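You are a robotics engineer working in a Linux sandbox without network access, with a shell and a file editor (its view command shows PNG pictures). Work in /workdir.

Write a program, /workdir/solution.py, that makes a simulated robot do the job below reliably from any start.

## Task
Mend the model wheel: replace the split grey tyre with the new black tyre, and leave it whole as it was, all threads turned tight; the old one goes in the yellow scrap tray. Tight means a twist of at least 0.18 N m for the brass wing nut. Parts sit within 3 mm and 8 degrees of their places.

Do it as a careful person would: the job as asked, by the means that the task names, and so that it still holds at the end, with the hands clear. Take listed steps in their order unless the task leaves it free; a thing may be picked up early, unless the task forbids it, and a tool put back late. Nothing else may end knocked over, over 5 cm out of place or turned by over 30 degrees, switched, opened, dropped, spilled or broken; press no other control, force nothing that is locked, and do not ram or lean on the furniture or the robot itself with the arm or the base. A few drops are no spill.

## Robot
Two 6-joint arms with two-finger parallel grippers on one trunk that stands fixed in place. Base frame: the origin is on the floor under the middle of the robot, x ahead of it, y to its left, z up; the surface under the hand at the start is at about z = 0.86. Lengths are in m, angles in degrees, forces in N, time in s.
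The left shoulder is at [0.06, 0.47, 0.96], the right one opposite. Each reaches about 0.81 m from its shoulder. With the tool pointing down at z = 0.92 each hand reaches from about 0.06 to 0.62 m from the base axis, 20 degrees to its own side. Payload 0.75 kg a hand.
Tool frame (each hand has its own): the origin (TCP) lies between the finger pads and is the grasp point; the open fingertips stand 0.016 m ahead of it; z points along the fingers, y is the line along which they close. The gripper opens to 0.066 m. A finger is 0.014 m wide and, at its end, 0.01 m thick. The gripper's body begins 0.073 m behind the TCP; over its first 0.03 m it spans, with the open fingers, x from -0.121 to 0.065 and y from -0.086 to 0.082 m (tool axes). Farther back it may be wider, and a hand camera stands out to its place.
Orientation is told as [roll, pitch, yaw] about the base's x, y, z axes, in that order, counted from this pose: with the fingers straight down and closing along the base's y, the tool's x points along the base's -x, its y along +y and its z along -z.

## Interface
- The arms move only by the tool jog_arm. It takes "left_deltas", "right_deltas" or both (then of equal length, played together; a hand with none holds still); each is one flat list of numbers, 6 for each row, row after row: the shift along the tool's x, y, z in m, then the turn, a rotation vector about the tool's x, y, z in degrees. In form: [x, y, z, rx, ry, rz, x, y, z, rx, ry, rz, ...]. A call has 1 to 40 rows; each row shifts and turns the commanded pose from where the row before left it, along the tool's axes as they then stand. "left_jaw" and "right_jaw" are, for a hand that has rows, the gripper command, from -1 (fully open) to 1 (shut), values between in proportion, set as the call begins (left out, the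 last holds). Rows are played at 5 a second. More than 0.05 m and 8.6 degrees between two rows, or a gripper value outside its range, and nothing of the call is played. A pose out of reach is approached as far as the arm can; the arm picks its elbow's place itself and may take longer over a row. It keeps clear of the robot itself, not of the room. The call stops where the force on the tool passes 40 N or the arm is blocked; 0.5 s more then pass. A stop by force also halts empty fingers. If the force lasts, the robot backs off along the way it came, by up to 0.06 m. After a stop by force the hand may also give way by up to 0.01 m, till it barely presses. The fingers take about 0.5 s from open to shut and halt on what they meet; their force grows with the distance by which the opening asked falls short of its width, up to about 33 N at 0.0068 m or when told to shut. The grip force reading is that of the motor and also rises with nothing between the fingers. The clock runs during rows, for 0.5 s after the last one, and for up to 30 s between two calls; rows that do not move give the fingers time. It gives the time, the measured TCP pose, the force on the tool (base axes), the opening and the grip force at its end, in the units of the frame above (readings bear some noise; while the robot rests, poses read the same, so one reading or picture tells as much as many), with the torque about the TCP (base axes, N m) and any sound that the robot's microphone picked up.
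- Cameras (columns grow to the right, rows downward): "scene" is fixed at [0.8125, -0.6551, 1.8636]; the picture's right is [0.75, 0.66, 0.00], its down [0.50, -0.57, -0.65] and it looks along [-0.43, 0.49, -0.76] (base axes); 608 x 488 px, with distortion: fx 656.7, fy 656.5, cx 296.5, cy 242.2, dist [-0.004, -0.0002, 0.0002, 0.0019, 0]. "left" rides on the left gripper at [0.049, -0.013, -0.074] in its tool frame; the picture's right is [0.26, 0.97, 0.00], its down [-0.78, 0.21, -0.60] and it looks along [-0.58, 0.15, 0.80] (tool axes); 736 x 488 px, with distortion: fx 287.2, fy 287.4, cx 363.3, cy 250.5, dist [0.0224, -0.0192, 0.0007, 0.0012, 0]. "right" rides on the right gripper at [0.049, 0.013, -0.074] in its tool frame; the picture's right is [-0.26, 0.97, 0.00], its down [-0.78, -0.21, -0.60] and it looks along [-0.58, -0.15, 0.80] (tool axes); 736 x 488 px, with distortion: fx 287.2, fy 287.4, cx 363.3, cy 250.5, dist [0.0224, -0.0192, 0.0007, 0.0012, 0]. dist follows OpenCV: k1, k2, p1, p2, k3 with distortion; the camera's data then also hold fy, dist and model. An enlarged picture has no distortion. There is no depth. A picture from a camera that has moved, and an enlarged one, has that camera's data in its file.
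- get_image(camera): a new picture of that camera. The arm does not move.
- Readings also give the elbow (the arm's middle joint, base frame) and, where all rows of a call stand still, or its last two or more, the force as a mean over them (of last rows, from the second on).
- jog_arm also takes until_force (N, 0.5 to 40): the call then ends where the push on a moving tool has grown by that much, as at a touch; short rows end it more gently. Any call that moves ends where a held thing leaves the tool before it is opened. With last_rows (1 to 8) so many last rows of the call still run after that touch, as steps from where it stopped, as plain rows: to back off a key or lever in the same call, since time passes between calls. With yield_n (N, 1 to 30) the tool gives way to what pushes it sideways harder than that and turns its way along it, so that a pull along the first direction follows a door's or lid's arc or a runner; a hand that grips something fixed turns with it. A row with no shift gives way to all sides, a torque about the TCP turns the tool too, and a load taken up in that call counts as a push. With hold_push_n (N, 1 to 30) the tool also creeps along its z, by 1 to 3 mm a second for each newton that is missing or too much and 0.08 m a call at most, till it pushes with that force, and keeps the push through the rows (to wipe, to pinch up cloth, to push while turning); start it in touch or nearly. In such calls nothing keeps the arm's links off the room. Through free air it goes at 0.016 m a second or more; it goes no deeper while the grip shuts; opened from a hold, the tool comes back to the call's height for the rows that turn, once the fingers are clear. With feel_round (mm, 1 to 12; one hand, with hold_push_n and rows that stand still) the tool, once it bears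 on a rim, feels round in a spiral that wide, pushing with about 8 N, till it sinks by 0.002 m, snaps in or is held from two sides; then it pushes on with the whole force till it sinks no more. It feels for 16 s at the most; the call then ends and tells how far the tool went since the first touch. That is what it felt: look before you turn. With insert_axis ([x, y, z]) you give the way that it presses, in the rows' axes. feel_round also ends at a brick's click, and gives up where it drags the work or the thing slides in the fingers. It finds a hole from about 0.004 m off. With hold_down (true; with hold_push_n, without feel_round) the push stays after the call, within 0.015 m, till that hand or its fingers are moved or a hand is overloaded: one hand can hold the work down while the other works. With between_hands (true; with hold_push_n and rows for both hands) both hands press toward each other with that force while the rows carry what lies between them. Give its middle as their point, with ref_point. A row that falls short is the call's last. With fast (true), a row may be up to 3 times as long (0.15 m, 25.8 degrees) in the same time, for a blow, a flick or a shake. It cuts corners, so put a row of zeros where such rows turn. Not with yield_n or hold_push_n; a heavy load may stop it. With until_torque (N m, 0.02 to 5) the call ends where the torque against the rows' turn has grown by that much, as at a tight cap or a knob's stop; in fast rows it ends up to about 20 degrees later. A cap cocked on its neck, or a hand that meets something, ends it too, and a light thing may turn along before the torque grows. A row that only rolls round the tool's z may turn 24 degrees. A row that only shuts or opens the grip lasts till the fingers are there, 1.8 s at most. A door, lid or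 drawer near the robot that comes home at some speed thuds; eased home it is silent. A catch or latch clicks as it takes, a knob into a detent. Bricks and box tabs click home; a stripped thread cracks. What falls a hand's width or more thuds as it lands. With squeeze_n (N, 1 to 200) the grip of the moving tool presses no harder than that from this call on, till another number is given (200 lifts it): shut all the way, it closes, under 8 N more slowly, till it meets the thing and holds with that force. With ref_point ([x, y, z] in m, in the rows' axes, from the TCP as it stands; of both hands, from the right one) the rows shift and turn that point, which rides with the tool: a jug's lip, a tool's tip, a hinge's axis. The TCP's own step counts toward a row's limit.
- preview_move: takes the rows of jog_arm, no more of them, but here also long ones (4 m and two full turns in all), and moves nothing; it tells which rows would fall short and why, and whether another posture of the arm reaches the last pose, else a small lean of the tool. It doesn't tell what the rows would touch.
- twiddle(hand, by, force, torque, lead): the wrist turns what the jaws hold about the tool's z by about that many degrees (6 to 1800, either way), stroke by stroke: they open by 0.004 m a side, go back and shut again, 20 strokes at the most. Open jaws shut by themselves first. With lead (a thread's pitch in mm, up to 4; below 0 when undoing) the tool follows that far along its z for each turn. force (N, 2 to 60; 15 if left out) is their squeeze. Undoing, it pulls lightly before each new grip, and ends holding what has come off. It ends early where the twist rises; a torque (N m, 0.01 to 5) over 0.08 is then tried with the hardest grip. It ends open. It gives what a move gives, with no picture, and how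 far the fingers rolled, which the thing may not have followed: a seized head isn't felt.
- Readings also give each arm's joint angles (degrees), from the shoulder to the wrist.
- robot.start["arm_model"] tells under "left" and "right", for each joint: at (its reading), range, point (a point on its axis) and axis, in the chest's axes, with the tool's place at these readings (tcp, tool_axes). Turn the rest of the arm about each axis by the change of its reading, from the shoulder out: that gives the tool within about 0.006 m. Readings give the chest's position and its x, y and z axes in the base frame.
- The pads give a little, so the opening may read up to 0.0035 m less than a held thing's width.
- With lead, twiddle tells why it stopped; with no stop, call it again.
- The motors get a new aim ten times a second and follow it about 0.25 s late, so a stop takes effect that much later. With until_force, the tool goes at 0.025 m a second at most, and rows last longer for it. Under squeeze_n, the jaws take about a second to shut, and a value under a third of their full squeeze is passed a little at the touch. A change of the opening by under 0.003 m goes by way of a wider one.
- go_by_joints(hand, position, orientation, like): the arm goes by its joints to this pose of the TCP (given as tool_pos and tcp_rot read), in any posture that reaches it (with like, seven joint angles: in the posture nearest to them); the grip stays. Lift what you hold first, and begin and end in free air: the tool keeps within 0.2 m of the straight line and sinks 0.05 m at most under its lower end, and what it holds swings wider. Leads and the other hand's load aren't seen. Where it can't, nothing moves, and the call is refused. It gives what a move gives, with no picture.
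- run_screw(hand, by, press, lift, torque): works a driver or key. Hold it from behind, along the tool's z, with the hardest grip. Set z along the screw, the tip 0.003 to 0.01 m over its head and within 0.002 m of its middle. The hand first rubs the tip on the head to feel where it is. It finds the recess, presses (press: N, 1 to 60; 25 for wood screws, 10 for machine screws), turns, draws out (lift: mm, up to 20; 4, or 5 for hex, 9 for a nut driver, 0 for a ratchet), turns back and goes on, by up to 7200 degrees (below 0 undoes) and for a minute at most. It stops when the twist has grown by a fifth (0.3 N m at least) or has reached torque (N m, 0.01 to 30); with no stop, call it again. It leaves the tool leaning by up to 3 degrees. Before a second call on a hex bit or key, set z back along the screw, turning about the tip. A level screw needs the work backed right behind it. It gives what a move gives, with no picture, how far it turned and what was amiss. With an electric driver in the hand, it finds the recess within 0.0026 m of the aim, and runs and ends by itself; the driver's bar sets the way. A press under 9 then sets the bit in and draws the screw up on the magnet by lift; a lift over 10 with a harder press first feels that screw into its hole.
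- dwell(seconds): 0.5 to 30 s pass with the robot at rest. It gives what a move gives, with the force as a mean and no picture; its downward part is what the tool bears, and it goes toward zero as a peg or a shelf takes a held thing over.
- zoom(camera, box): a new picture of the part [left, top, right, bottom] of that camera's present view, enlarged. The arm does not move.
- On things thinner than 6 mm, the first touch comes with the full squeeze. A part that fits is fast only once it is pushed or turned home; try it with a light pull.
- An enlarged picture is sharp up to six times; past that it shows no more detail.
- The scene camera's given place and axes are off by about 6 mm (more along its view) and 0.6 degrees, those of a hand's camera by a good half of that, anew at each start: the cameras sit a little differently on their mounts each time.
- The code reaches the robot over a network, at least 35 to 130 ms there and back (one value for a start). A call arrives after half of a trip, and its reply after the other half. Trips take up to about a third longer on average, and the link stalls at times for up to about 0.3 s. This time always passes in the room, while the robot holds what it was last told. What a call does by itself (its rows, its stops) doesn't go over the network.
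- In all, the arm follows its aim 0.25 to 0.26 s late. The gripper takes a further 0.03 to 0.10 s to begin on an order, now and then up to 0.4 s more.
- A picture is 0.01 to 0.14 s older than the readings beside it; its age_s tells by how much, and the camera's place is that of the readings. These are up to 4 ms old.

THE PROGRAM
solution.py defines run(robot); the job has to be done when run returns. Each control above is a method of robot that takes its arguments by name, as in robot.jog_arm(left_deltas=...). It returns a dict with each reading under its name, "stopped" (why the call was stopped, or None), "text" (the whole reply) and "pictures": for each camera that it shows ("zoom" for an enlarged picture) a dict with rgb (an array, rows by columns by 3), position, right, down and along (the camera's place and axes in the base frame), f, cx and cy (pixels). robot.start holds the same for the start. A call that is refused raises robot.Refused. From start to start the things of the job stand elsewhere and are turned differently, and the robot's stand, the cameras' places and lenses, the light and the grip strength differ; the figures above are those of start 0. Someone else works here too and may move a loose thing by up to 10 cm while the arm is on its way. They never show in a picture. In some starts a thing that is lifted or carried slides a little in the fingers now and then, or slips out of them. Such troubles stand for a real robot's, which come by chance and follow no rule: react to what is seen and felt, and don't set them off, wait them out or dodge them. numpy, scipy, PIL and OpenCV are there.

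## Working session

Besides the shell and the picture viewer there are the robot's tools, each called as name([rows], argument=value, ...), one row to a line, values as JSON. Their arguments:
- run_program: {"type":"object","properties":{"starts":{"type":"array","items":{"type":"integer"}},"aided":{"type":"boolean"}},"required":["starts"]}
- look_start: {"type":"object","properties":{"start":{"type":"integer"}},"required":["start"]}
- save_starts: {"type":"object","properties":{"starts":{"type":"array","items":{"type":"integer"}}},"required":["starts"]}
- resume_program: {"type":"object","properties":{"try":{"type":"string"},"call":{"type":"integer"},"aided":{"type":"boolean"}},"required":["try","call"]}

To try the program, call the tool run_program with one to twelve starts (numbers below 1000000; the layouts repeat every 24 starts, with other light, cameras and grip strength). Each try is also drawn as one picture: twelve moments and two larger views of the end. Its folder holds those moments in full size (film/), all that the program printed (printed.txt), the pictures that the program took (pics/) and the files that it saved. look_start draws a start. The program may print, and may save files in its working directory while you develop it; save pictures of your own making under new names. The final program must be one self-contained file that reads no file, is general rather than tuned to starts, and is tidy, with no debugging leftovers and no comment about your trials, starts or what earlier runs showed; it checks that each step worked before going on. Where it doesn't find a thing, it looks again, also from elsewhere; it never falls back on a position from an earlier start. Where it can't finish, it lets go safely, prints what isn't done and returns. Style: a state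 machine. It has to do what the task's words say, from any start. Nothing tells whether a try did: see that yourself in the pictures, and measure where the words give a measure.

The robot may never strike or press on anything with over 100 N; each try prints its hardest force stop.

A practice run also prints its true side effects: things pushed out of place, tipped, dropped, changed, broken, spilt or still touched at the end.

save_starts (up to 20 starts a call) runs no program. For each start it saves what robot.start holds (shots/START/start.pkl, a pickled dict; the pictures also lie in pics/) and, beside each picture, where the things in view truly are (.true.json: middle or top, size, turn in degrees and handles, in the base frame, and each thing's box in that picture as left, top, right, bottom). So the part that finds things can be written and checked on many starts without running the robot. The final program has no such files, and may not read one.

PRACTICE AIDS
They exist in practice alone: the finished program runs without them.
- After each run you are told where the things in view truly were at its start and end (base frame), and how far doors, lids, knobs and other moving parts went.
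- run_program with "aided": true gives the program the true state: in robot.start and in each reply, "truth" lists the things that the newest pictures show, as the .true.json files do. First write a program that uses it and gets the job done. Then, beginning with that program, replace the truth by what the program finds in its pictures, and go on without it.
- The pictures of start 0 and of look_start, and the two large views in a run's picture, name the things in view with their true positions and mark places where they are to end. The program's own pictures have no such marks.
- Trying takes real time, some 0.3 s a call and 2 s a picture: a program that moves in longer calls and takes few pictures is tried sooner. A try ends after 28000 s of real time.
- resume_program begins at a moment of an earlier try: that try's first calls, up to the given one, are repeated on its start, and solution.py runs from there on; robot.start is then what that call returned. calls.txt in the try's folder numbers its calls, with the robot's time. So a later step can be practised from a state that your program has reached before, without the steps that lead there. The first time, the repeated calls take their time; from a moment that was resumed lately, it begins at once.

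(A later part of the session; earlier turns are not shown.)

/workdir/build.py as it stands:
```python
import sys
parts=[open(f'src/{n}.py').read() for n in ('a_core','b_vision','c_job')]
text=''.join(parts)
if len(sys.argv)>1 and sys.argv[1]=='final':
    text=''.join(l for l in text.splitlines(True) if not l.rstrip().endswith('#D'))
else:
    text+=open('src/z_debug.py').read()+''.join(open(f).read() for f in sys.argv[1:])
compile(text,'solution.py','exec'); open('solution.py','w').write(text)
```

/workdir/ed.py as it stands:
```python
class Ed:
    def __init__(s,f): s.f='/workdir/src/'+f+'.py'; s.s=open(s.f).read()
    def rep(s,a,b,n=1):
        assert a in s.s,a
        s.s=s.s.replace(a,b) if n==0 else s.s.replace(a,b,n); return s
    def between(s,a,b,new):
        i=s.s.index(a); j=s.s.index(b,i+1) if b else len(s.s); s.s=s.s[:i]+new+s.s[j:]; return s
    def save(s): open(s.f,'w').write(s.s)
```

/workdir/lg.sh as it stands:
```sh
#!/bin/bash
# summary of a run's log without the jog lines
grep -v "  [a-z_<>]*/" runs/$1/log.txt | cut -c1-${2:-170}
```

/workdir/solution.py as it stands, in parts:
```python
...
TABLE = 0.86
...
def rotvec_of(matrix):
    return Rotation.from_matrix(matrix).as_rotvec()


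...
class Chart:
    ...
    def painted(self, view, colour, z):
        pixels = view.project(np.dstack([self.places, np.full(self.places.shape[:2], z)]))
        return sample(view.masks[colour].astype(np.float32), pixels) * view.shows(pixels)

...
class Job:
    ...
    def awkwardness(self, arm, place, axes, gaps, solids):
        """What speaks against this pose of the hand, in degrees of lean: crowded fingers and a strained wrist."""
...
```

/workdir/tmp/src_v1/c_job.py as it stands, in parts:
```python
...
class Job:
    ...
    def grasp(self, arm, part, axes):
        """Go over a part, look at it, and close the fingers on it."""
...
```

run_program(starts=[3,6,10,19,22], aided=true)

```text
start 3: the program ran to its end; ended at 1313 s after 1142 calls; force stops 0; side effects: none; picture: runs/043_start3/film.png
truly, at the start (base frame, m): new black tyre middle [0.491, -0.095, 0.872], turned -75.0 degrees; red bead ring middle [0.4, -0.07, 0.922], turned -90.0 degrees; brass wing nut middle [0.4, -0.07, 0.935], turned -90.0 degrees; split grey tyre middle [0.4, -0.07, 0.906], turned -90.0 degrees; yellow scrap tray top [0.462, 0.07, 0.864], turned -106.0 degrees; yellow scrap tray middle [0.462, 0.07, 0.872], turned -106.0 degrees; right catch of the spare battery middle [0.597, -0.05, 0.919], slid to -0.0 (shut 0.0, open 0.003); failed grey print with shifted layers middle [0.556, -0.169, 0.867], turned 164.0 degrees; battery charger plug middle [0.65, 0.148, 0.96], turned 0.0 degrees; spare drill battery middle [0.63, -0.05, 0.918], turned 0.0 degrees; battery charger cord middle [0.625, 0.09, 0.874]; battery charger middle [0.63, -0.07, 0.884], turned 0.0 degrees; left catch of the spare battery middle [0.664, -0.05, 0.919], slid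 to -0.0 (shut 0.0, open 0.003)
truly, at the end (base frame, m): new black tyre middle [0.4, -0.07, 0.906], turned -112.0 degrees; red bead ring middle [0.4, -0.07, 0.922], turned -33.0 degrees; brass wing nut middle [0.4, -0.07, 0.934], turned 153.0 degrees; split grey tyre middle [0.459, 0.076, 0.876], turned -58.0 degrees; yellow scrap tray top [0.462, 0.07, 0.864], turned -106.0 degrees; white USB test lamp middle [0.597, -0.519, 0.864], turned 105.0 degrees; failed grey print with shifted layers middle [0.556, -0.169, 0.867], turned 164.0 degrees; wooden backing block middle [0.65, -0.29, 0.879], turned 94.0 degrees
truly, parts that move: right catch of the spare battery slides from 0 (shut) to 3 (open) mm: -0 at the start, -0 to -0 on the way, -0 at the end; left catch of the spare battery slides from 0 (shut) to 3 (open) mm: -0 at the start, -0 to -0 on the way, -0 at the end
Mishap: the part has slipped in the fingers
Mishap: stopped in row 1 (right hand): the held thing left the tool; the commanded pose is now the measured one
Mishap: the part has slipped in the fingers
Mishap: the grey tyre is not as it should be
Mishap: the black tyre is not seen in the hand
Mishap: stopped in row 5 (right hand): the held thing left the tool; the commanded pose is now the measured one
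Mishap: the part has slipped in the fingers
Done: the new tyre is on, the wing nut is tight and the old tyre is in the tray.

start 6: the program ran to its end; ended at 1007 s after 928 calls; force stops 0; side effects: none; picture: runs/043_start6/film.png
truly, at the start (base frame, m): new black tyre middle [0.353, -0.015, 0.872], turned -162.0 degrees; red bead ring middle [0.4, 0.08, 0.922], turned -90.0 degrees; brass wing nut middle [0.4, 0.08, 0.935], turned -90.0 degrees; split grey tyre middle [0.4, 0.08, 0.906], turned -90.0 degrees; yellow scrap tray top [0.36, 0.198, 0.864], turned -77.0 degrees; yellow scrap tray middle [0.36, 0.198, 0.872], turned -77.0 degrees; right catch of the spare battery middle [0.596, 0.1, 0.919], slid to -0.0 (shut 0.0, open 0.003); failed grey print with shifted layers middle [0.556, -0.019, 0.867], turned 164.0 degrees; battery charger plug middle [0.65, 0.298, 0.96], turned 0.0 degrees; spare drill battery middle [0.63, 0.1, 0.918], turned 0.0 degrees; battery charger cord middle [0.625, 0.24, 0.874]; battery charger middle [0.63, 0.08, 0.884], turned 0.0 degrees; wooden backing block middle [0.65, -0.14, 0.879], turned 94.0 degrees
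truly, at the end (base frame, m): new black tyre middle [0.4, 0.08, 0.906], turned -153.0 degrees; red bead ring middle [0.4, 0.08, 0.922], turned -46.0 degrees; brass wing nut middle [0.4, 0.08, 0.934], turned 52.0 degrees; split grey tyre middle [0.362, 0.193, 0.876], turned -54.0 degrees; yellow scrap tray top [0.36, 0.198, 0.864], turned -77.0 degrees; yellow scrap tray middle [0.36, 0.198, 0.872], turned -77.0 degrees; white USB test lamp middle [0.597, -0.369, 0.864], turned 105.0 degrees; battery charger plug middle [0.65, 0.298, 0.96], turned 0.0 degrees; battery charger cord middle [0.625, 0.24, 0.874]
truly, parts that move: right catch of the spare battery slides from 0 (shut) to 3 (open) mm: -0 at the start, -0 to -0 on the way, -0 at the end
Mishap: the part has slipped in the fingers
Mishap: the part has slipped in the fingers
Mishap: the black tyre is not seen in the hand
Mishap: the part has slipped in the fingers
Done: the new tyre is on, the wing nut is tight and the old tyre is in the tray.

start 10: the program ran to its end; ended at 972 s after 892 calls; force stops 0; side effects: none; picture: runs/043_start10/film.png
truly, at the start (base frame, m): new black tyre middle [0.336, -0.115, 0.872], turned -154.0 degrees; red bead ring middle [0.4, 0.03, 0.922], turned -90.0 degrees; brass wing nut middle [0.4, 0.03, 0.935], turned -90.0 degrees; split grey tyre middle [0.4, 0.03, 0.906], turned -90.0 degrees; yellow scrap tray top [0.403, 0.166, 0.864], turned -69.0 degrees; yellow scrap tray middle [0.403, 0.166, 0.872], turned -69.0 degrees; right catch of the spare battery middle [0.596, 0.05, 0.919], slid to -0.0 (shut 0.0, open 0.003); failed grey print with shifted layers middle [0.556, -0.069, 0.867], turned 164.0 degrees; battery charger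 plug middle [0.65, 0.248, 0.96], turned 0.0 degrees; spare drill battery middle [0.63, 0.05, 0.918], turned 0.0 degrees; battery charger cord middle [0.625, 0.19, 0.874]; battery charger middle [0.63, 0.03, 0.884], turned 0.0 degrees
truly, at the end (base frame, m): new black tyre middle [0.4, 0.03, 0.906], turned -118.0 degrees; red bead ring middle [0.4, 0.031, 0.922], turned -32.0 degrees; brass wing nut middle [0.4, 0.03, 0.934], turned 52.0 degrees; split grey tyre middle [0.402, 0.167, 0.876], turned -57.0 degrees; yellow scrap tray top [0.403, 0.166, 0.864], turned -69.0 degrees; yellow scrap tray middle [0.403, 0.166, 0.872], turned -69.0 degrees; white USB test lamp middle [0.597, -0.419, 0.864], turned 105.0 degrees; battery charger plug middle [0.65, 0.248, 0.96], turned 0.0 degrees
truly, parts that move: right catch of the spare battery slides from 0 (shut) to 3 (open) mm: -0 at the start, -0 to -0 on the way, -0 at the end
Mishap: the part has slipped in the fingers
Mishap: the part has slipped in the fingers
Mishap: the part has slipped in the fingers
Done: the new tyre is on, the wing nut is tight and the old tyre is in the tray.

start 19: the program ran to its end; ended at 1262 s after 1078 calls; force stops 0; side effects: none; picture: runs/043_start19/film.png
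truly, at the start (base frame, m): new black tyre middle [0.463, -0.184, 0.872], turned -45.0 degrees; red bead ring middle [0.4, 0.03, 0.922], turned -90.0 degrees; brass wing nut middle [0.4, 0.03, 0.935], turned -90.0 degrees; split grey tyre middle [0.4, 0.03, 0.906], turned -90.0 degrees; yellow scrap tray top [0.461, 0.157, 0.864], turned -113.0 degrees; yellow scrap tray middle [0.461, 0.157, 0.872], turned -113.0 degrees; failed grey print with shifted layers middle [0.556, -0.069, 0.867], turned 164.0 degrees; right catch of the spare battery middle [0.596, 0.05, 0.919], slid to -0.0 (shut 0.0, open 0.003); spare drill battery middle [0.63, 0.05, 0.918], turned 0.0 degrees; battery charger plug middle [0.65, 0.248, 0.96], turned 0.0 degrees; battery charger middle [0.63, 0.03, 0.884], turned 0.0 degrees; battery charger cord middle [0.625, 0.19, 0.874]; left catch of the spare battery middle [0.664, 0.05, 0.919], slid to -0.0 (shut 0.0, open 0.003)
truly, at the end (base frame, m): new black tyre middle [0.4, 0.03, 0.906], turned -45.0 degrees; red bead ring middle [0.4, 0.031, 0.922], turned -12.0 degrees; brass wing nut middle [0.4, 0.03, 0.934], turned -146.0 degrees; split grey tyre middle [0.461, 0.158, 0.876], turned -37.0 degrees; yellow scrap tray top [0.461, 0.157, 0.864], turned -113.0 degrees; white USB test lamp middle [0.597, -0.419, 0.864], turned 105.0 degrees; yellow scrap tray middle [0.461, 0.157, 0.872], turned -113.0 degrees; battery charger plug middle [0.65, 0.248, 0.96], turned 0.0 degrees
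truly, parts that move: right catch of the spare battery slides from 0 (shut) to 3 (open) mm: -0 at the start, -0 to -0 on the way, -0 at the end; left catch of the spare battery slides from 0 (shut) to 3 (open) mm: -0 at the start, -0 to -0 on the way, -0 at the end
Mishap: the part has slipped in the fingers
Mishap: the part has slipped in the fingers
Mishap: the part has slipped in the fingers
Mishap: the wing nut is not as it should be
Done: the new tyre is on, the wing nut is tight and the old tyre is in the tray.

start 22: the program ran to its end; ended at 1114 s after 1014 calls; force stops 0; side effects: none; picture: runs/043_start22/film.png
truly, at the start (base frame, m): new black tyre middle [0.472, -0.194, 0.872], turned 162.0 degrees; red bead ring middle [0.4, -0.07, 0.922], turned -90.0 degrees; brass wing nut middle [0.4, -0.07, 0.935], turned -90.0 degrees; split grey tyre middle [0.4, -0.07, 0.906], turned -90.0 degrees; yellow scrap tray top [0.479, 0.095, 0.864], turned -56.0 degrees; yellow scrap tray middle [0.479, 0.095, 0.872], turned -56.0 degrees; failed grey print with shifted layers middle [0.556, -0.169, 0.867], turned 164.0 degrees; right catch of the spare battery middle [0.596, -0.05, 0.919], slid to -0.0 (shut 0.0, open 0.003); battery charger plug middle [0.65, 0.148, 0.96], turned 0.0 degrees; spare drill battery middle [0.63, -0.05, 0.918], turned 0.0 degrees; battery charger cord middle [0.625, 0.09, 0.874]; battery charger middle [0.63, -0.07, 0.884], turned 0.0 degrees; wooden backing block middle [0.65, -0.29, 0.879], turned 94.0 degrees
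truly, at the end (base frame, m): new black tyre middle [0.401, -0.07, 0.906], turned 163.0 degrees; red bead ring middle [0.4, -0.07, 0.922], turned -61.0 degrees; brass wing nut middle [0.4, -0.07, 0.934], turned 147.0 degrees; split grey tyre middle [0.483, 0.094, 0.876], turned -34.0 degrees; yellow scrap tray top [0.479, 0.095, 0.864], turned -56.0 degrees; white USB test lamp middle [0.597, -0.519, 0.864], turned 105.0 degrees; failed grey print with shifted layers middle [0.556, -0.169, 0.867], turned 164.0 degrees; wooden backing block middle [0.65, -0.29, 0.879], turned 94.0 degrees; yellow scrap tray middle [0.479, 0.095, 0.872], turned -56.0 degrees
truly, parts that move: right catch of the spare battery slides from 0 (shut) to 3 (open) mm: -0 at the start, -0 to -0 on the way, -0 at the end
Mishap: the part has slipped in the fingers
Mishap: the part has slipped in the fingers
Mishap: the part has slipped in the fingers
Done: the new tyre is on, the wing nut is tight and the old tyre is in the tray.
```

```bash
cd /workdir; for s in 3 6 10 19 22; do echo "--- $s"; grep -E "FORCED|MISHAP|ground/look|^#[0-9]+ spot" runs/043_start$s/log.txt | cut -c1-110; grep -A3 FORCED runs/043_start$s/log.txt | grep -o "gap=[0-9.]*" | tr '\n' ' '; echo; done; grep -B3 -A6 "not seen in the hand" <(./lg.sh 043_start6 150)
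```

```text
--- 3
#194 spot [ 0.016 -0.104  0.05 ] 0.0612 0.1053 0.1432
#246 FORCED SLIP bead ring False [  0.8   0.5 930.7]
#248 MISHAP the part has slipped in the fingers
#292 MISHAP stopped in row 1 (right hand): the held thing left the tool; the commanded pose is now the measure
#334 spot [ 0.086 -0.122  0.05 ] 0.0557 0.0628 0.1182
#401 FORCED SLIP grey tyre False [  0.4  -0.4 916.2]
#403 MISHAP the part has slipped in the fingers
#420 MISHAP the grey tyre is not as it should be
#548 spot [-0.072  0.082  0.05 ] 0.0567 0.0171 0.0574
#726 FORCED SLIP black tyre True [  0.2  -0.3 911.8]
#753 MISHAP the black tyre is not seen in the hand
#757 spot [ 0.052 -0.202  0.05 ] 0.0639 0.13 0.138
#899 MISHAP stopped in row 5 (right hand): the held thing left the tool; the commanded pose is now the measure
#946 FORCED SLIP bead ring True [ -0.2   0.2 932.8]
#948 MISHAP the part has slipped in the fingers
gap=65.9 gap=0.0 gap=66.1 gap=4.5 gap=66.3 gap=55.9 gap=55.9 gap=66.1 gap=4.4 
--- 6
#155 spot [0.08  0.068 0.05 ] 0.0536 0.0528 0.1113
#208 FORCED SLIP bead ring False [ -0.3  -0.5 931.7]
#210 MISHAP the part has slipped in the fingers
#253 spot [0.074 0.142 0.05 ] 0.0567 0.0985 0.1187
#323 FORCED SLIP grey tyre False [  0.1   0.2 932.7]
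#325 MISHAP the part has slipped in the fingers
#467 FORCED SLIP black tyre True [ -0.4   1.  911.4]
#493 MISHAP the black tyre is not seen in the hand
#496 spot [-0.032 -0.1    0.05 ] 0.064 0.0013 0.092
#717 FORCED SLIP bead ring True [ -0.4  -0.4 931.1]
#719 MISHAP the part has slipped in the fingers
gap=66.0 gap=0.0 gap=66.0 gap=0.0 gap=65.9 gap=56.1 gap=56.1 gap=65.5 gap=4.3 
--- 10
#186 spot [0.094 0.046 0.05 ] 0.0523 -0.015 0.2162
#237 FORCED SLIP bead ring False [  0.2   0.  927.8]
#239 MISHAP the part has slipped in the fingers
#286 spot [0.128 0.176 0.05 ] 0.0519 0.0313 0.09
#358 FORCED SLIP grey tyre False [ -1.    0.  919.9]
#360 MISHAP the part has slipped in the fingers
#514 FORCED SLIP black tyre True [  0.1   0.3 916.3]
#516 MISHAP the part has slipped in the fingers
#570 FORCED SLIP bead ring True [ -0.7   0.1 924.5]
#663 spot [0.128 0.136 0.05 ] 0.0503 0.0115 0.13
gap=65.8 gap=4.4 gap=66.0 gap=4.4 gap=65.9 gap=4.3 gap=65.7 gap=39.4 gap=39.4 
--- 19
#221 spot [-0.072  0.076  0.05 ] 0.05 0.1218 0.05
#283 FORCED SLIP bead ring False [  0.4  -0.7 932.5]
#285 MISHAP the part has slipped in the fingers
#333 spot [-0.066  0.2    0.05 ] 0.056 0.2028 0.056
#400 FORCED SLIP grey tyre False [ -0.6  -0.3 915.4]
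#402 MISHAP the part has slipped in the fingers
#560 spot [ 0.104 -0.014  0.05 ] 0.0668 -0.055 0.132
#674 FORCED SLIP black tyre True [  0.3  -1.5 912.6]
#676 MISHAP the part has slipped in the fingers
#733 FORCED SLIP bead ring True [  0.5  -0.1 924.9]
#839 MISHAP the wing nut is not as it should be
gap=65.8 gap=0.0 gap=66.1 gap=4.8 gap=66.1 gap=29.5 gap=66.1 gap=39.9 gap=39.9 
--- 22
#189 spot [-0.018 -0.104  0.05 ] 0.0535 0.1266 0.1061
#242 FORCED SLIP bead ring False [  0.3  -0.4 929.3]
#244 MISHAP the part has slipped in the fingers
#287 spot [ 0.    -0.174  0.05 ] 0.0569 0.1536 0.1248
#352 FORCED SLIP grey tyre False [ -0.9  -1.2 922.7]
#354 MISHAP the part has slipped in the fingers
#416 spot [-0.058  0.096  0.05 ] 0.0635 0.0003 0.0639
#585 FORCED SLIP black tyre True [  0.1  -0.2 907.5]
#774 FORCED SLIP bead ring True [  0.8   0.8 926.7]
#776 MISHAP the part has slipped in the fingers
gap=66.0 gap=4.6 gap=65.9 gap=4.4 gap=66.0 gap=56.7 gap=56.7 gap=66.0 gap=4.6 
#467 FORCED SLIP black tyre True [ -0.4   1.  911.4]
#475 came to 0.9109
#493 SEE44 in_hand black tyre [ -3.9   3.6 949.9] tilt 2.1 yaw 12 m=0.24 | true [  0.    0.  942.1] tilt 3 yaw -150.0
#493 MISHAP the black tyre is not seen in the hand
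#496 spot [-0.032 -0.1    0.05 ] 0.064 0.0013 0.092
#504 let go black tyre tilt 1.2871
#508 == fit_tyre call 508 t=538 real=1097
#511 SEE45 search black tyre [ -31.6 -100.1  858.9] tilt 0.3 yaw 0 m=0.59 | true [ -32.  -100.   860.1] tilt 0 yaw -159.0
#515 SEE46 spot rim [  0.2  -0.  889.4] tilt 0.6 yaw -0 m=0.70 | true [  0.    0.  889.5] tilt 0 yaw -60.0
#518 grasp black tyre left square_grasps roll -2.3 lean [-0. -0.] cost 0.4462
```

```bash
cd /workdir && cp -r src tmp/src_v7 && python3 build.py
```

```text
(no output)
```

run_program(starts=[66,67,68,69,70,71,72,73,74,75,76,77], aided=false)

```text
start 66: the program ran to its end; ended at 796 s after 694 calls; force stops 0; side effects: none; picture: runs/044_start66/film.png
truly, at the start (base frame, m): new black tyre middle [0.427, 0.035, 0.872], turned 33.0 degrees; red bead ring middle [0.4, 0.13, 0.922], turned -90.0 degrees; brass wing nut middle [0.4, 0.13, 0.935], turned -90.0 degrees; split grey tyre middle [0.4, 0.13, 0.906], turned -90.0 degrees; yellow scrap tray top [0.379, 0.256, 0.864], turned -88.0 degrees; yellow scrap tray middle [0.379, 0.256, 0.872], turned -88.0 degrees; failed grey print with shifted layers middle [0.556, 0.031, 0.867], turned 164.0 degrees; battery charger plug middle [0.65, 0.348, 0.96], turned 0.0 degrees; right catch of the spare battery middle [0.596, 0.15, 0.919], slid to -0.0 (shut 0.0, open 0.003); battery charger cord middle [0.624, 0.29, 0.874]; wooden backing block middle [0.65, -0.09, 0.879], turned 94.0 degrees; spare drill battery middle [0.63, 0.15, 0.918], turned 0.0 degrees; battery charger middle [0.63, 0.13, 0.884], turned 0.0 degrees
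truly, at the end (base frame, m): new black tyre middle [0.4, 0.13, 0.906], turned -35.0 degrees; red bead ring middle [0.4, 0.13, 0.922], turned -60.0 degrees; brass wing nut middle [0.4, 0.13, 0.934], turned -131.0 degrees; split grey tyre middle [0.381, 0.259, 0.876], turned -43.0 degrees; yellow scrap tray top [0.379, 0.256, 0.864], turned -88.0 degrees; yellow scrap tray middle [0.379, 0.256, 0.872], turned -88.0 degrees; battery charger plug middle [0.65, 0.348, 0.96], turned 0.0 degrees; white USB test lamp middle [0.597, -0.319, 0.864], turned 105.0 degrees; battery charger cord middle [0.624, 0.29, 0.874]; right catch of the spare battery middle [0.596, 0.15, 0.919], slid to -0.0 (shut 0.0, open 0.003)
truly, parts that move: right catch of the spare battery slides from 0 (shut) to 3 (open) mm: -0 at the start, -0 to -0 on the way, -0 at the end
Done: the new tyre is on, the wing nut is tight and the old tyre is in the tray.

start 67: the program ran to its end; ended at 902 s after 760 calls; force stops 0; side effects: none; picture: runs/044_start67/film.png
truly, at the start (base frame, m): new black tyre middle [0.463, -0.184, 0.872], turned -45.0 degrees; red bead ring middle [0.4, 0.03, 0.922], turned -90.0 degrees; brass wing nut middle [0.4, 0.03, 0.935], turned -90.0 degrees; split grey tyre middle [0.4, 0.03, 0.906], turned -90.0 degrees; yellow scrap tray top [0.461, 0.157, 0.864], turned -113.0 degrees; yellow scrap tray middle [0.461, 0.157, 0.872], turned -113.0 degrees; failed grey print with shifted layers middle [0.556, -0.069, 0.867], turned 164.0 degrees; right catch of the spare battery middle [0.596, 0.05, 0.919], slid to -0.0 (shut 0.0, open 0.003); battery charger plug middle [0.65, 0.248, 0.96], turned 0.0 degrees; spare drill battery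 middle [0.63, 0.05, 0.918], turned 0.0 degrees; battery charger cord middle [0.625, 0.19, 0.874]; left catch of the spare battery middle [0.663, 0.05, 0.919], slid to -0.0 (shut 0.0, open 0.003); battery charger middle [0.63, 0.03, 0.884], turned 0.0 degrees
truly, at the end (base frame, m): new black tyre middle [0.4, 0.03, 0.906], turned -101.0 degrees; red bead ring middle [0.4, 0.03, 0.922], turned -73.0 degrees; brass wing nut middle [0.4, 0.03, 0.934], turned -124.0 degrees; split grey tyre middle [0.465, 0.154, 0.876], turned -49.0 degrees; yellow scrap tray top [0.461, 0.157, 0.864], turned -113.0 degrees; white USB test lamp middle [0.597, -0.419, 0.864], turned 105.0 degrees; yellow scrap tray middle [0.461, 0.157, 0.872], turned -113.0 degrees; battery charger plug middle [0.65, 0.248, 0.96], turned 0.0 degrees
truly, parts that move: right catch of the spare battery slides from 0 (shut) to 3 (open) mm: -0 at the start, -0 to -0 on the way, -0 at the end; left catch of the spare battery slides from 0 (shut) to 3 (open) mm: -0 at the start, -0 to -0 on the way, -0 at the end
Done: the new tyre is on, the wing nut is tight and the old tyre is in the tray.

start 68: the program ran to its end; ended at 753 s after 663 calls; force stops 0; side effects: none; picture: runs/044_start68/film.png
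truly, at the start (base frame, m): new black tyre middle [0.469, -0.015, 0.872], turned 165.0 degrees; red bead ring middle [0.4, 0.08, 0.922], turned -90.0 degrees; brass wing nut middle [0.4, 0.08, 0.935], turned -90.0 degrees; split grey tyre middle [0.4, 0.08, 0.906], turned -90.0 degrees; yellow scrap tray top [0.432, 0.205, 0.864], turned -79.0 degrees; yellow scrap tray middle [0.432, 0.205, 0.872], turned -79.0 degrees; battery charger plug middle [0.65, 0.298, 0.96], turned 0.0 degrees; right catch of the spare battery middle [0.596, 0.1, 0.919], slid to -0.0 (shut 0.0, open 0.003); failed grey print with shifted layers middle [0.556, -0.019, 0.867], turned 164.0 degrees; battery charger cord middle [0.625, 0.24, 0.874]; spare drill battery middle [0.63, 0.1, 0.918], turned 0.0 degrees; battery charger middle [0.63, 0.08, 0.884], turned 0.0 degrees; wooden backing block middle [0.65, -0.14, 0.879], turned 94.0 degrees
truly, at the end (base frame, m): new black tyre middle [0.4, 0.081, 0.906], turned 160.0 degrees; red bead ring middle [0.4, 0.08, 0.922], turned -42.0 degrees; brass wing nut middle [0.4, 0.08, 0.934], turned -128.0 degrees; split grey tyre middle [0.426, 0.211, 0.876], turned -47.0 degrees; yellow scrap tray top [0.432, 0.205, 0.864], turned -79.0 degrees; yellow scrap tray middle [0.432, 0.205, 0.872], turned -79.0 degrees; white USB test lamp middle [0.597, -0.369, 0.864], turned 105.0 degrees; battery charger plug middle [0.65, 0.298, 0.96], turned 0.0 degrees; battery charger cord middle [0.625, 0.24, 0.874]
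truly, parts that move: right catch of the spare battery slides from 0 (shut) to 3 (open) mm: -0 at the start, -0 to -0 on the way, -0 at the end
Done: the new tyre is on, the wing nut is tight and the old tyre is in the tray.

start 69: the program ran to its end; ended at 820 s after 730 calls; force stops 0; side effects: none; picture: runs/044_start69/film.png
truly, at the start (base frame, m): new black tyre middle [0.322, 0.032, 0.872], turned -43.0 degrees; red bead ring middle [0.4, 0.03, 0.922], turned -90.0 degrees; brass wing nut middle [0.4, 0.03, 0.935], turned -90.0 degrees; split grey tyre middle [0.4, 0.03, 0.906], turned -90.0 degrees; yellow scrap tray top [0.407, 0.186, 0.864], turned -125.0 degrees; yellow scrap tray middle [0.407, 0.186, 0.872], turned -125.0 degrees; failed grey print with shifted layers middle [0.556, -0.069, 0.867], turned 164.0 degrees; right catch of the spare battery middle [0.596, 0.05, 0.919], slid to -0.0 (shut 0.0, open 0.003); battery charger plug middle [0.65, 0.248, 0.96], turned 0.0 degrees; battery charger cord middle [0.625, 0.19, 0.874]; spare drill battery middle [0.63, 0.05, 0.918], turned 0.0 degrees; battery charger middle [0.63, 0.03, 0.884], turned 0.0 degrees; left catch of the spare battery middle [0.664, 0.05, 0.919], slid to -0.0 (shut 0.0, open 0.003)
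truly, at the end (base frame, m): new black tyre middle [0.4, 0.03, 0.906], turned -87.0 degrees; red bead ring middle [0.4, 0.03, 0.922], turned -76.0 degrees; brass wing nut middle [0.4, 0.03, 0.934], turned 41.0 degrees; split grey tyre middle [0.411, 0.184, 0.876], turned -39.0 degrees; yellow scrap tray top [0.407, 0.186, 0.864], turned -125.0 degrees; yellow scrap tray middle [0.407, 0.186, 0.872], turned -125.0 degrees; white USB test lamp middle [0.597, -0.419, 0.864], turned 105.0 degrees; battery charger plug middle [0.65, 0.248, 0.96], turned 0.0 degrees
truly, parts that move: right catch of the spare battery slides from 0 (shut) to 3 (open) mm: -0 at the start, -0 to -0 on the way, -0 at the end; left catch of the spare battery slides from 0 (shut) to 3 (open) mm: -0 at the start, -0 to -0 on the way, -0 at the end
Done: the new tyre is on, the wing nut is tight and the old tyre is in the tray.

start 70: the program ran to its end; ended at 853 s after 750 calls; force stops 0; side effects: none; picture: runs/044_start70/film.png
truly, at the start (base frame, m): new black tyre middle [0.472, -0.194, 0.872], turned 162.0 degrees; red bead ring middle [0.4, -0.07, 0.922], turned -90.0 degrees; brass wing nut middle [0.4, -0.07, 0.935], turned -90.0 degrees; split grey tyre middle [0.4, -0.07, 0.906], turned -90.0 degrees; yellow scrap tray top [0.479, 0.095, 0.864], turned -56.0 degrees; yellow scrap tray middle [0.479, 0.095, 0.872], turned -56.0 degrees; failed grey print with shifted layers middle [0.556, -0.169, 0.867], turned 164.0 degrees; right catch of the spare battery middle [0.596, -0.05, 0.919], slid to -0.0 (shut 0.0, open 0.003); wooden backing block middle [0.65, -0.29, 0.879], turned 94.0 degrees; spare drill battery middle [0.63, -0.05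, 0.918], turned 0.0 degrees; battery charger plug middle [0.65, 0.148, 0.96], turned 0.0 degrees; battery charger middle [0.63, -0.07, 0.884], turned 0.0 degrees; battery charger cord middle [0.625, 0.09, 0.874]; left catch of the spare battery middle [0.664, -0.05, 0.919], slid to -0.0 (shut 0.0, open 0.003)
truly, at the end (base frame, m): new black tyre middle [0.4, -0.07, 0.906], turned 174.0 degrees; red bead ring middle [0.4, -0.07, 0.922], turned -54.0 degrees; brass wing nut middle [0.4, -0.07, 0.934], turned 147.0 degrees; split grey tyre middle [0.482, 0.094, 0.876], turned -22.0 degrees; yellow scrap tray top [0.479, 0.095, 0.864], turned -56.0 degrees; white USB test lamp middle [0.597, -0.519, 0.864], turned 105.0 degrees; failed grey print with shifted layers middle [0.556, -0.169, 0.867], turned 164.0 degrees; yellow scrap tray middle [0.479, 0.095, 0.872], turned -56.0 degrees; wooden backing block middle [0.65, -0.29, 0.879], turned 94.0 degrees
truly, parts that move: right catch of the spare battery slides from 0 (shut) to 3 (open) mm: -0 at the start, -0 to -0 on the way, -0 at the end; left catch of the spare battery slides from 0 (shut) to 3 (open) mm: -0 at the start, -0 to -0 on the way, -0 at the end
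Done: the new tyre is on, the wing nut is tight and the old tyre is in the tray.

start 71: the program ran to its end; ended at 890 s after 804 calls; force stops 0; side effects: none; picture: runs/044_start71/film.png
truly, at the start (base frame, m): new black tyre middle [0.419, -0.053, 0.872], turned 41.0 degrees; red bead ring middle [0.45, 0.08, 0.922], turned -90.0 degrees; brass wing nut middle [0.45, 0.08, 0.935], turned -90.0 degrees; split grey tyre middle [0.45, 0.08, 0.906], turned -90.0 degrees; yellow scrap tray top [0.494, 0.198, 0.864], turned -86.0 degrees; yellow scrap tray middle [0.494, 0.198, 0.872], turned -86.0 degrees; right catch of the spare battery middle [0.646, 0.1, 0.919], slid to -0.0 (shut 0.0, open 0.003); failed grey print with shifted layers middle [0.606, -0.019, 0.867], turned 164.0 degrees; spare drill battery middle [0.68, 0.1, 0.918], turned 0.0 degrees; battery charger plug middle [0.7, 0.298, 0.96], turned 0.0 degrees; battery charger cord middle [0.675, 0.24, 0.874]; battery charger middle [0.68, 0.08, 0.884], turned 0.0 degrees
truly, at the end (base frame, m): new black tyre middle [0.45, 0.08, 0.906], turned 83.0 degrees; red bead ring middle [0.45, 0.081, 0.922], turned -57.0 degrees; brass wing nut middle [0.45, 0.08, 0.934], turned 52.0 degrees; split grey tyre middle [0.498, 0.2, 0.876], turned -41.0 degrees; yellow scrap tray top [0.494, 0.198, 0.864], turned -86.0 degrees; yellow scrap tray middle [0.494, 0.198, 0.872], turned -86.0 degrees; white USB test lamp middle [0.647, -0.369, 0.864], turned 105.0 degrees; silver wheel rim middle [0.45, 0.08, 0.911], turned -63.0 degrees
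truly, parts that move: right catch of the spare battery slides from 0 (shut) to 3 (open) mm: -0 at the start, -0 to -0 on the way, -0 at the end
Done: the new tyre is on, the wing nut is tight and the old tyre is in the tray.

start 72: the program ran to its end; ended at 761 s after 683 calls; force stops 0; side effects: none; picture: runs/044_start72/film.png
truly, at the start (base frame, m): new black tyre middle [0.509, -0.176, 0.872], turned 136.0 degrees; red bead ring middle [0.4, -0.17, 0.922], turned -90.0 degrees; brass wing nut middle [0.4, -0.17, 0.935], turned -90.0 degrees; split grey tyre middle [0.4, -0.17, 0.906], turned -90.0 degrees; yellow scrap tray top [0.395, 0.01, 0.864], turned -81.0 degrees; silver wheel rim middle [0.4, -0.17, 0.912], turned -90.0 degrees; failed grey print with shifted layers middle [0.556, -0.269, 0.867], turned 164.0 degrees; spare drill battery middle [0.63, -0.15, 0.918], turned 0.0 degrees; battery charger middle [0.63, -0.17, 0.884], turned 0.0 degrees; wooden backing block middle [0.65, -0.39, 0.879], turned 94.0 degrees; left catch of the spare battery middle [0.664, -0.15, 0.919], slid to -0.0 (shut 0.0, open 0.003); yellow scrap tray middle [0.395, 0.01, 0.872], turned -81.0 degrees
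truly, at the end (base frame, m): new black tyre middle [0.4, -0.17, 0.906], turned 138.0 degrees; red bead ring middle [0.4, -0.17, 0.922], turned -73.0 degrees; brass wing nut middle [0.4, -0.17, 0.934], turned 142.0 degrees; split grey tyre middle [0.395, 0.011, 0.876], turned -43.0 degrees; yellow scrap tray top [0.395, 0.009, 0.864], turned -81.0 degrees; failed grey print with shifted layers middle [0.556, -0.269, 0.867], turned 164.0 degrees; wooden backing block middle [0.65, -0.39, 0.879], turned 94.0 degrees; white USB test lamp middle [0.597, -0.619, 0.864], turned 105.0 degrees
truly, parts that move: left catch of the spare battery slides from 0 (shut) to 3 (open) mm: -0 at the start, -0 to -0 on the way, -0 at the end; right catch of the spare battery slides from 0 (shut) to 3 (open) mm: -0 at the start, -0 to -0 on the way, -0 at the end
Done: the new tyre is on, the wing nut is tight and the old tyre is in the tray.

start 73: the program ran to its end; ended at 747 s after 678 calls; force stops 0; side effects: none; picture: runs/044_start73/film.png
truly, at the start (base frame, m): new black tyre middle [0.342, -0.13, 0.872], turned -162.0 degrees; red bead ring middle [0.4, -0.07, 0.922], turned -90.0 degrees; brass wing nut middle [0.4, -0.07, 0.935], turned -90.0 degrees; split grey tyre middle [0.4, -0.07, 0.906], turned -90.0 degrees; yellow scrap tray top [0.419, 0.062, 0.864], turned -99.0 degrees; yellow scrap tray middle [0.419, 0.062, 0.872], turned -99.0 degrees; right catch of the spare battery middle [0.597, -0.05, 0.919], slid to -0.0 (shut 0.0, open 0.003); battery charger plug middle [0.65, 0.148, 0.96], turned 0.0 degrees; failed grey print with shifted layers middle [0.556, -0.169, 0.867], turned 164.0 degrees; battery charger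 cord middle [0.625, 0.09, 0.874]; spare drill battery middle [0.63, -0.05, 0.918], turned 0.0 degrees; battery charger middle [0.63, -0.07, 0.884], turned 0.0 degrees
truly, at the end (base frame, m): new black tyre middle [0.4, -0.07, 0.906], turned -164.0 degrees; red bead ring middle [0.4, -0.07, 0.922], turned -52.0 degrees; brass wing nut middle [0.4, -0.07, 0.934], turned 146.0 degrees; split grey tyre middle [0.419, 0.062, 0.876], turned -46.0 degrees; yellow scrap tray top [0.419, 0.062, 0.864], turned -99.0 degrees; white USB test lamp middle [0.597, -0.519, 0.864], turned 105.0 degrees; failed grey print with shifted layers middle [0.556, -0.169, 0.867], turned 164.0 degrees; wooden backing block middle [0.65, -0.29, 0.879], turned 94.0 degrees; yellow scrap tray middle [0.419, 0.062, 0.872], turned -99.0 degrees
truly, parts that move: right catch of the spare battery slides from 0 (shut) to 3 (open) mm: -0 at the start, -0 to -0 on the way, -0 at the end
Done: the new tyre is on, the wing nut is tight and the old tyre is in the tray.

start 74: the program ran to its end; ended at 861 s after 737 calls; force stops 0; side effects: none; picture: runs/044_start74/film.png
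truly, at the start (base frame, m): new black tyre middle [0.452, -0.194, 0.872], turned -25.0 degrees; red bead ring middle [0.4, 0.03, 0.922], turned -90.0 degrees; brass wing nut middle [0.4, 0.03, 0.935], turned -90.0 degrees; split grey tyre middle [0.4, 0.03, 0.906], turned -90.0 degrees; yellow scrap tray top [0.376, 0.167, 0.864], turned -70.0 degrees; yellow scrap tray middle [0.376, 0.167, 0.872], turned -70.0 degrees; failed grey print with shifted layers middle [0.556, -0.069, 0.867], turned 164.0 degrees; right catch of the spare battery middle [0.596, 0.05, 0.919], slid to -0.0 (shut 0.0, open 0.003); spare drill battery middle [0.63, 0.05, 0.918], turned 0.0 degrees; battery charger plug middle [0.65, 0.248, 0.96], turned 0.0 degrees; battery charger middle [0.63, 0.03, 0.884], turned 0.0 degrees; battery charger cord middle [0.625, 0.19, 0.874]
truly, at the end (base frame, m): new black tyre middle [0.4, 0.03, 0.906], turned -26.0 degrees; red bead ring middle [0.4, 0.03, 0.922], turned -71.0 degrees; brass wing nut middle [0.4, 0.03, 0.934], turned 45.0 degrees; split grey tyre middle [0.379, 0.173, 0.876], turned -51.0 degrees; yellow scrap tray top [0.376, 0.167, 0.864], turned -70.0 degrees; yellow scrap tray middle [0.376, 0.167, 0.872], turned -70.0 degrees; white USB test lamp middle [0.597, -0.419, 0.864], turned 105.0 degrees; battery charger plug middle [0.65, 0.248, 0.96], turned 0.0 degrees
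truly, parts that move: right catch of the spare battery slides from 0 (shut) to 3 (open) mm: -0 at the start, -0 to -0 on the way, -0 at the end; left catch of the spare battery slides from 0 (shut) to 3 (open) mm: -0 at the start, -0 to -0 on the way, -0 at the end
Done: the new tyre is on, the wing nut is tight and the old tyre is in the tray.

start 75: the program ran to its end; ended at 870 s after 783 calls; force stops 0; side effects: none; picture: runs/044_start75/film.png
truly, at the start (base frame, m): new black tyre middle [0.491, -0.095, 0.872], turned -75.0 degrees; red bead ring middle [0.4, -0.07, 0.922], turned -90.0 degrees; brass wing nut middle [0.4, -0.07, 0.935], turned -90.0 degrees; split grey tyre middle [0.4, -0.07, 0.906], turned -90.0 degrees; yellow scrap tray top [0.462, 0.07, 0.864], turned -106.0 degrees; yellow scrap tray middle [0.462, 0.07, 0.872], turned -106.0 degrees; failed grey print with shifted layers middle [0.556, -0.169, 0.867], turned 164.0 degrees; right catch of the spare battery middle [0.597, -0.05, 0.919], slid to -0.0 (shut 0.0, open 0.003); battery charger plug middle [0.65, 0.148, 0.96], turned 0.0 degrees; battery charger cord middle [0.625, 0.09, 0.874]; spare drill battery middle [0.63, -0.05, 0.918], turned 0.0 degrees; battery charger middle [0.63, -0.07, 0.884], turned 0.0 degrees
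truly, at the end (base frame, m): new black tyre middle [0.4, -0.07, 0.906], turned -79.0 degrees; red bead ring middle [0.4, -0.07, 0.922], turned -32.0 degrees; brass wing nut middle [0.4, -0.07, 0.934], turned 150.0 degrees; split grey tyre middle [0.467, 0.076, 0.876], turned -112.0 degrees; yellow scrap tray top [0.462, 0.07, 0.864], turned -106.0 degrees; white USB test lamp middle [0.597, -0.519, 0.864], turned 105.0 degrees; failed grey print with shifted layers middle [0.556, -0.169, 0.867], turned 164.0 degrees; wooden backing block middle [0.65, -0.29, 0.879], turned 94.0 degrees
truly, parts that move: right catch of the spare battery slides from 0 (shut) to 3 (open) mm: -0 at the start, -0 to -0 on the way, -0 at the end; left catch of the spare battery slides from 0 (shut) to 3 (open) mm: -0 at the start, -0 to -0 on the way, -0 at the end
Done: the new tyre is on, the wing nut is tight and the old tyre is in the tray.

start 76: the program ran to its end; ended at 797 s after 700 calls; force stops 0; side effects: none; picture: runs/044_start76/film.png
truly, at the start (base frame, m): new black tyre middle [0.332, -0.074, 0.872], turned 77.0 degrees; red bead ring middle [0.4, -0.07, 0.922], turned -90.0 degrees; brass wing nut middle [0.4, -0.07, 0.935], turned -90.0 degrees; split grey tyre middle [0.4, -0.07, 0.906], turned -90.0 degrees; yellow scrap tray top [0.403, 0.079, 0.864], turned -65.0 degrees; yellow scrap tray middle [0.403, 0.079, 0.872], turned -65.0 degrees; failed grey print with shifted layers middle [0.556, -0.169, 0.867], turned 164.0 degrees; right catch of the spare battery middle [0.597, -0.05, 0.919], slid to -0.0 (shut 0.0, open 0.003); battery charger plug middle [0.65, 0.148, 0.96], turned 0.0 degrees; battery charger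 cord middle [0.625, 0.09, 0.874]; spare drill battery middle [0.63, -0.05, 0.918], turned 0.0 degrees; battery charger middle [0.63, -0.07, 0.884], turned 0.0 degrees
truly, at the end (base frame, m): new black tyre middle [0.4, -0.07, 0.906], turned 105.0 degrees; red bead ring middle [0.4, -0.07, 0.922], turned -64.0 degrees; brass wing nut middle [0.4, -0.07, 0.934], turned 151.0 degrees; split grey tyre middle [0.395, 0.073, 0.876], turned -43.0 degrees; yellow scrap tray top [0.403, 0.079, 0.864], turned -65.0 degrees; white USB test lamp middle [0.597, -0.519, 0.864], turned 105.0 degrees; yellow scrap tray middle [0.403, 0.079, 0.872], turned -65.0 degrees; wooden backing block middle [0.65, -0.29, 0.879], turned 94.0 degrees
truly, parts that move: right catch of the spare battery slides from 0 (shut) to 3 (open) mm: -0 at the start, -0 to -0 on the way, -0 at the end
Done: the new tyre is on, the wing nut is tight and the old tyre is in the tray.

start 77: the program ran to its end; ended at 911 s after 784 calls; force stops 0; side effects: none; picture: runs/044_start77/film.png
truly, at the start (base frame, m): new black tyre middle [0.474, 0.078, 0.872], turned -139.0 degrees; red bead ring middle [0.4, 0.08, 0.922], turned -90.0 degrees; brass wing nut middle [0.4, 0.08, 0.935], turned -90.0 degrees; split grey tyre middle [0.4, 0.08, 0.906], turned -90.0 degrees; yellow scrap tray top [0.443, -0.135, 0.864], turned 92.0 degrees; yellow scrap tray middle [0.443, -0.135, 0.872], turned 92.0 degrees; right catch of the spare battery middle [0.596, 0.1, 0.919], slid to -0.0 (shut 0.0, open 0.003); failed grey print with shifted layers middle [0.556, -0.019, 0.867], turned 164.0 degrees; spare drill battery middle [0.63, 0.1, 0.918], turned 0.0 degrees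; battery charger plug middle [0.65, 0.298, 0.96], turned 0.0 degrees; battery charger cord middle [0.625, 0.24, 0.874]; battery charger middle [0.63, 0.08, 0.884], turned 0.0 degrees; wooden backing block middle [0.65, -0.14, 0.879], turned 94.0 degrees
truly, at the end (base frame, m): new black tyre middle [0.4, 0.08, 0.906], turned -161.0 degrees; red bead ring middle [0.4, 0.081, 0.922], turned -64.0 degrees; brass wing nut middle [0.4, 0.08, 0.934], turned -128.0 degrees; split grey tyre middle [0.444, -0.131, 0.876], turned -88.0 degrees; yellow scrap tray top [0.443, -0.135, 0.864], turned 92.0 degrees; white USB test lamp middle [0.597, -0.369, 0.864], turned 105.0 degrees; yellow scrap tray middle [0.443, -0.135, 0.872], turned 92.0 degrees; battery charger plug middle [0.65, 0.298, 0.96], turned 0.0 degrees; battery charger cord middle [0.625, 0.24, 0.874]
truly, parts that move: right catch of the spare battery slides from 0 (shut) to 3 (open) mm: -0 at the start, -0 to -0 on the way, -0 at the end
Mishap: the wing nut is not as it should be
Done: the new tyre is on, the wing nut is tight and the old tyre is in the tray.
```

```bash
cd /workdir; for d in runs/044_start*; do echo "$(basename $d) twist: $(grep twists $d/log.txt | awk '{print $(NF-1),$NF}' | tr '\n' ';') weak: $(grep SEE $d/log.txt | grep -v -E 'search|calibrate|find_wheel|undo_nut' | awk '{split($0,a,"m="); if (a[2]+0<0.42) printf "%s/%s/%s ", $3,$4,a[2]+0}') thuds: $(grep -c thud $d/log.txt)"; done; python3 build.py final && python3 -m pyflakes solution.py 2>&1 | head; grep -n -E "#D|note\(|record\(|trace\(|open\(|pickle" solution.py; wc solution.py; awk 'length>140' solution.py | wc -l
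```

```text
044_start66 twist: 0.35 0.35; weak:  thuds: 0
044_start67 twist: 0.33 0.33; weak:  thuds: 0
044_start68 twist: 0.32 0.36; weak:  thuds: 0
044_start69 twist: 0.33 0.4; weak:  thuds: 0
044_start70 twist: 0.35 0.34; weak:  thuds: 0
044_start71 twist: 0.32 0.35; weak:  thuds: 0
044_start72 twist: 0.31 0.37; weak:  thuds: 0
044_start73 twist: 0.36 0.34; weak:  thuds: 0
044_start74 twist: 0.32 0.35; weak:  thuds: 0
044_start75 twist: 0.35 0.33; weak:  thuds: 0
044_start76 twist: 0.31 0.36; weak:  thuds: 0
044_start77 twist: 0.34 0.34; weak: spot/brass/0  thuds: 0
python3.13: No module named pyflakes
 1535  9151 76855 solution.py
2
```

```bash
cd /workdir && python3 - <<'EOF'
import ast,re,builtins
src=open('solution.py').read(); t=ast.parse(src)
defs={n.name for n in ast.walk(t) if isinstance(n,(ast.FunctionDef,ast.ClassDef))}
stores={n.id for n in ast.walk(t) if isinstance(n,ast.Name) and isinstance(n.ctx,ast.Store)}
attrs={n.attr for n in ast.walk(t) if isinstance(n,ast.Attribute) and isinstance(n.ctx,ast.Store)}
loads={n.id for n in ast.walk(t) if isinstance(n,ast.Name) and isinstance(n.ctx,ast.Load)}|{n.attr for n in ast.walk(t) if isinstance(n,ast.Attribute) and isinstance(n.ctx,ast.Load)}
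args={a.arg for n in ast.walk(t) if isinstance(n,ast.arguments) for a in n.args+n.kwonlyargs+[x for x in (n.vararg,n.kwarg) if x]}
imps={(a.asname or a.name) for n in ast.walk(t) if isinstance(n,(ast.Import,ast.ImportFrom)) for a in n.names}
print('unused',(defs|stores|attrs|imps)-loads)
print('undefined',{n.id for n in ast.walk(t) if isinstance(n,ast.Name)}-defs-stores-args-imps-set(dir(builtins)))
for f in ast.walk(t):
    if isinstance(f,ast.FunctionDef):
        L={n.id for n in ast.walk(f) if isinstance(n,ast.Name) and isinstance(n.ctx,ast.Load)}
        u=({n.id for n in ast.walk(f) if isinstance(n,ast.Name) and isinstance(n.ctx,ast.Store)}|{a.arg for a in f.args.args})-L-{'_','self'}
        if u: print(f.name,u)
EOF
awk 'length>140{print NR": "$0}' solution.py; sed -n '/^def run/,$p' solution.py; sed -n '/def find_wheel/,/def undo_nut/p' solution.py
```

```text
unused {'__mul__', 'run', '_', '__init__'}
undefined {'mishap', 'failure'}
699:         smooth = cv2.morphologyEx((self.painted(view, 'smooth table', TABLE) > 0.5).astype(np.uint8), cv2.MORPH_OPEN, np.ones((3, 3), np.uint8))
1098:             options = [(cost + costs[arm] + self.awkwardness(arm, grasp.place, grasp.axes, (grasp.opening, grasp.width or part.width), solids)
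def run(robot):
    job = Job(robot)
    state, trouble, mishaps = job.find_wheel, None, 0
    for _ in range(60):
        try:
            if trouble:
                job.recover()
            trouble = None
            state = state()
        except (Mishap, robot.Refused) as mishap:
            print('Mishap:', mishap)
            trouble, mishaps = mishap, mishaps + 1
        except Exception as failure:
            trouble = failure
            break
        if state is None or mishaps > 12:
            break
    for step in [job.recover] * bool(trouble) + [job.withdraw]:
        try:
            step()
        except Exception as failure:
            print('While clearing the hands:', failure)
    if state is None:
        print('Done: the new tyre is on, the wing nut is tight and the old tyre is in the tray.')
    else:
        print(f'Not done: "{state.__name__.replace("_", " ")}" and the steps after it;', trouble or 'too many tries')
    def find_wheel(self):
        for arm in self.arms:
            self.park(arm)
        self.stand = self.sight_wheel()
        self.axle, self.chart = self.stand.place, Chart(self.stand.place, 0.34)
        self.chart.find_edge(self.overview, self.axle)
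        self.main = min(self.arms, key=lambda arm: apart(self.axle, arm.shoulder))
        self.find_tray()
        for part in (self.nut, self.ring, self.old_tyre, self.rim):
            part.pose = Pose(at(self.axle, part.seat))
        self.locate(self.new_tyre, afar=True)
        self.calibrate(self.main, WHEEL, self.stand, (RING, Pose(at(self.axle, self.ring.seat))))
        self.see_nut()
        return self.undo_nut

    def undo_nut(self):
```

```bash
cd /workdir && cat > tmp/e46.py <<'EOF'
from ed import Ed
e = Ed('b_vision')
e.rep('''        smooth = cv2.morphologyEx((self.painted(view, 'smooth table', TABLE) > 0.5).astype(np.uint8), cv2.MORPH_OPEN, np.ones((3, 3), np.uint8))
''','''        smooth = (self.painted(view, 'smooth table', TABLE) > 0.5).astype(np.uint8)
        smooth = cv2.morphologyEx(smooth, cv2.MORPH_OPEN, np.ones((3, 3), np.uint8))
''')
e.save()
e = Ed('c_job')
e.rep('''            options = [(cost + costs[arm] + self.awkwardness(arm, grasp.place, grasp.axes, (grasp.opening, grasp.width or part.width), solids)
                        + (0 if like is None else 20 * np.linalg.norm(rotvec_of(grasp.axes @ like.T))), arm, grasp)
''','''            options = [(cost + costs[arm] + (0 if like is None else 20 * np.linalg.norm(rotvec_of(grasp.axes @ like.T)))
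                        + self.awkwardness(arm, grasp.place, grasp.axes, (grasp.opening, grasp.width or part.width), solids), arm, grasp)
''')
e.save()
EOF
PYTHONPATH=. python3 tmp/e46.py && python3 build.py final && cp -r src tmp/src_v8 && cp solution.py tmp/final_v8.py && awk 'length>140' solution.py | wc -l && grep -c "#D" solution.py; md5sum solution.py
```

```text
0
0
6b52dc7a6bc0309c41ceb167521369e5  solution.py
```

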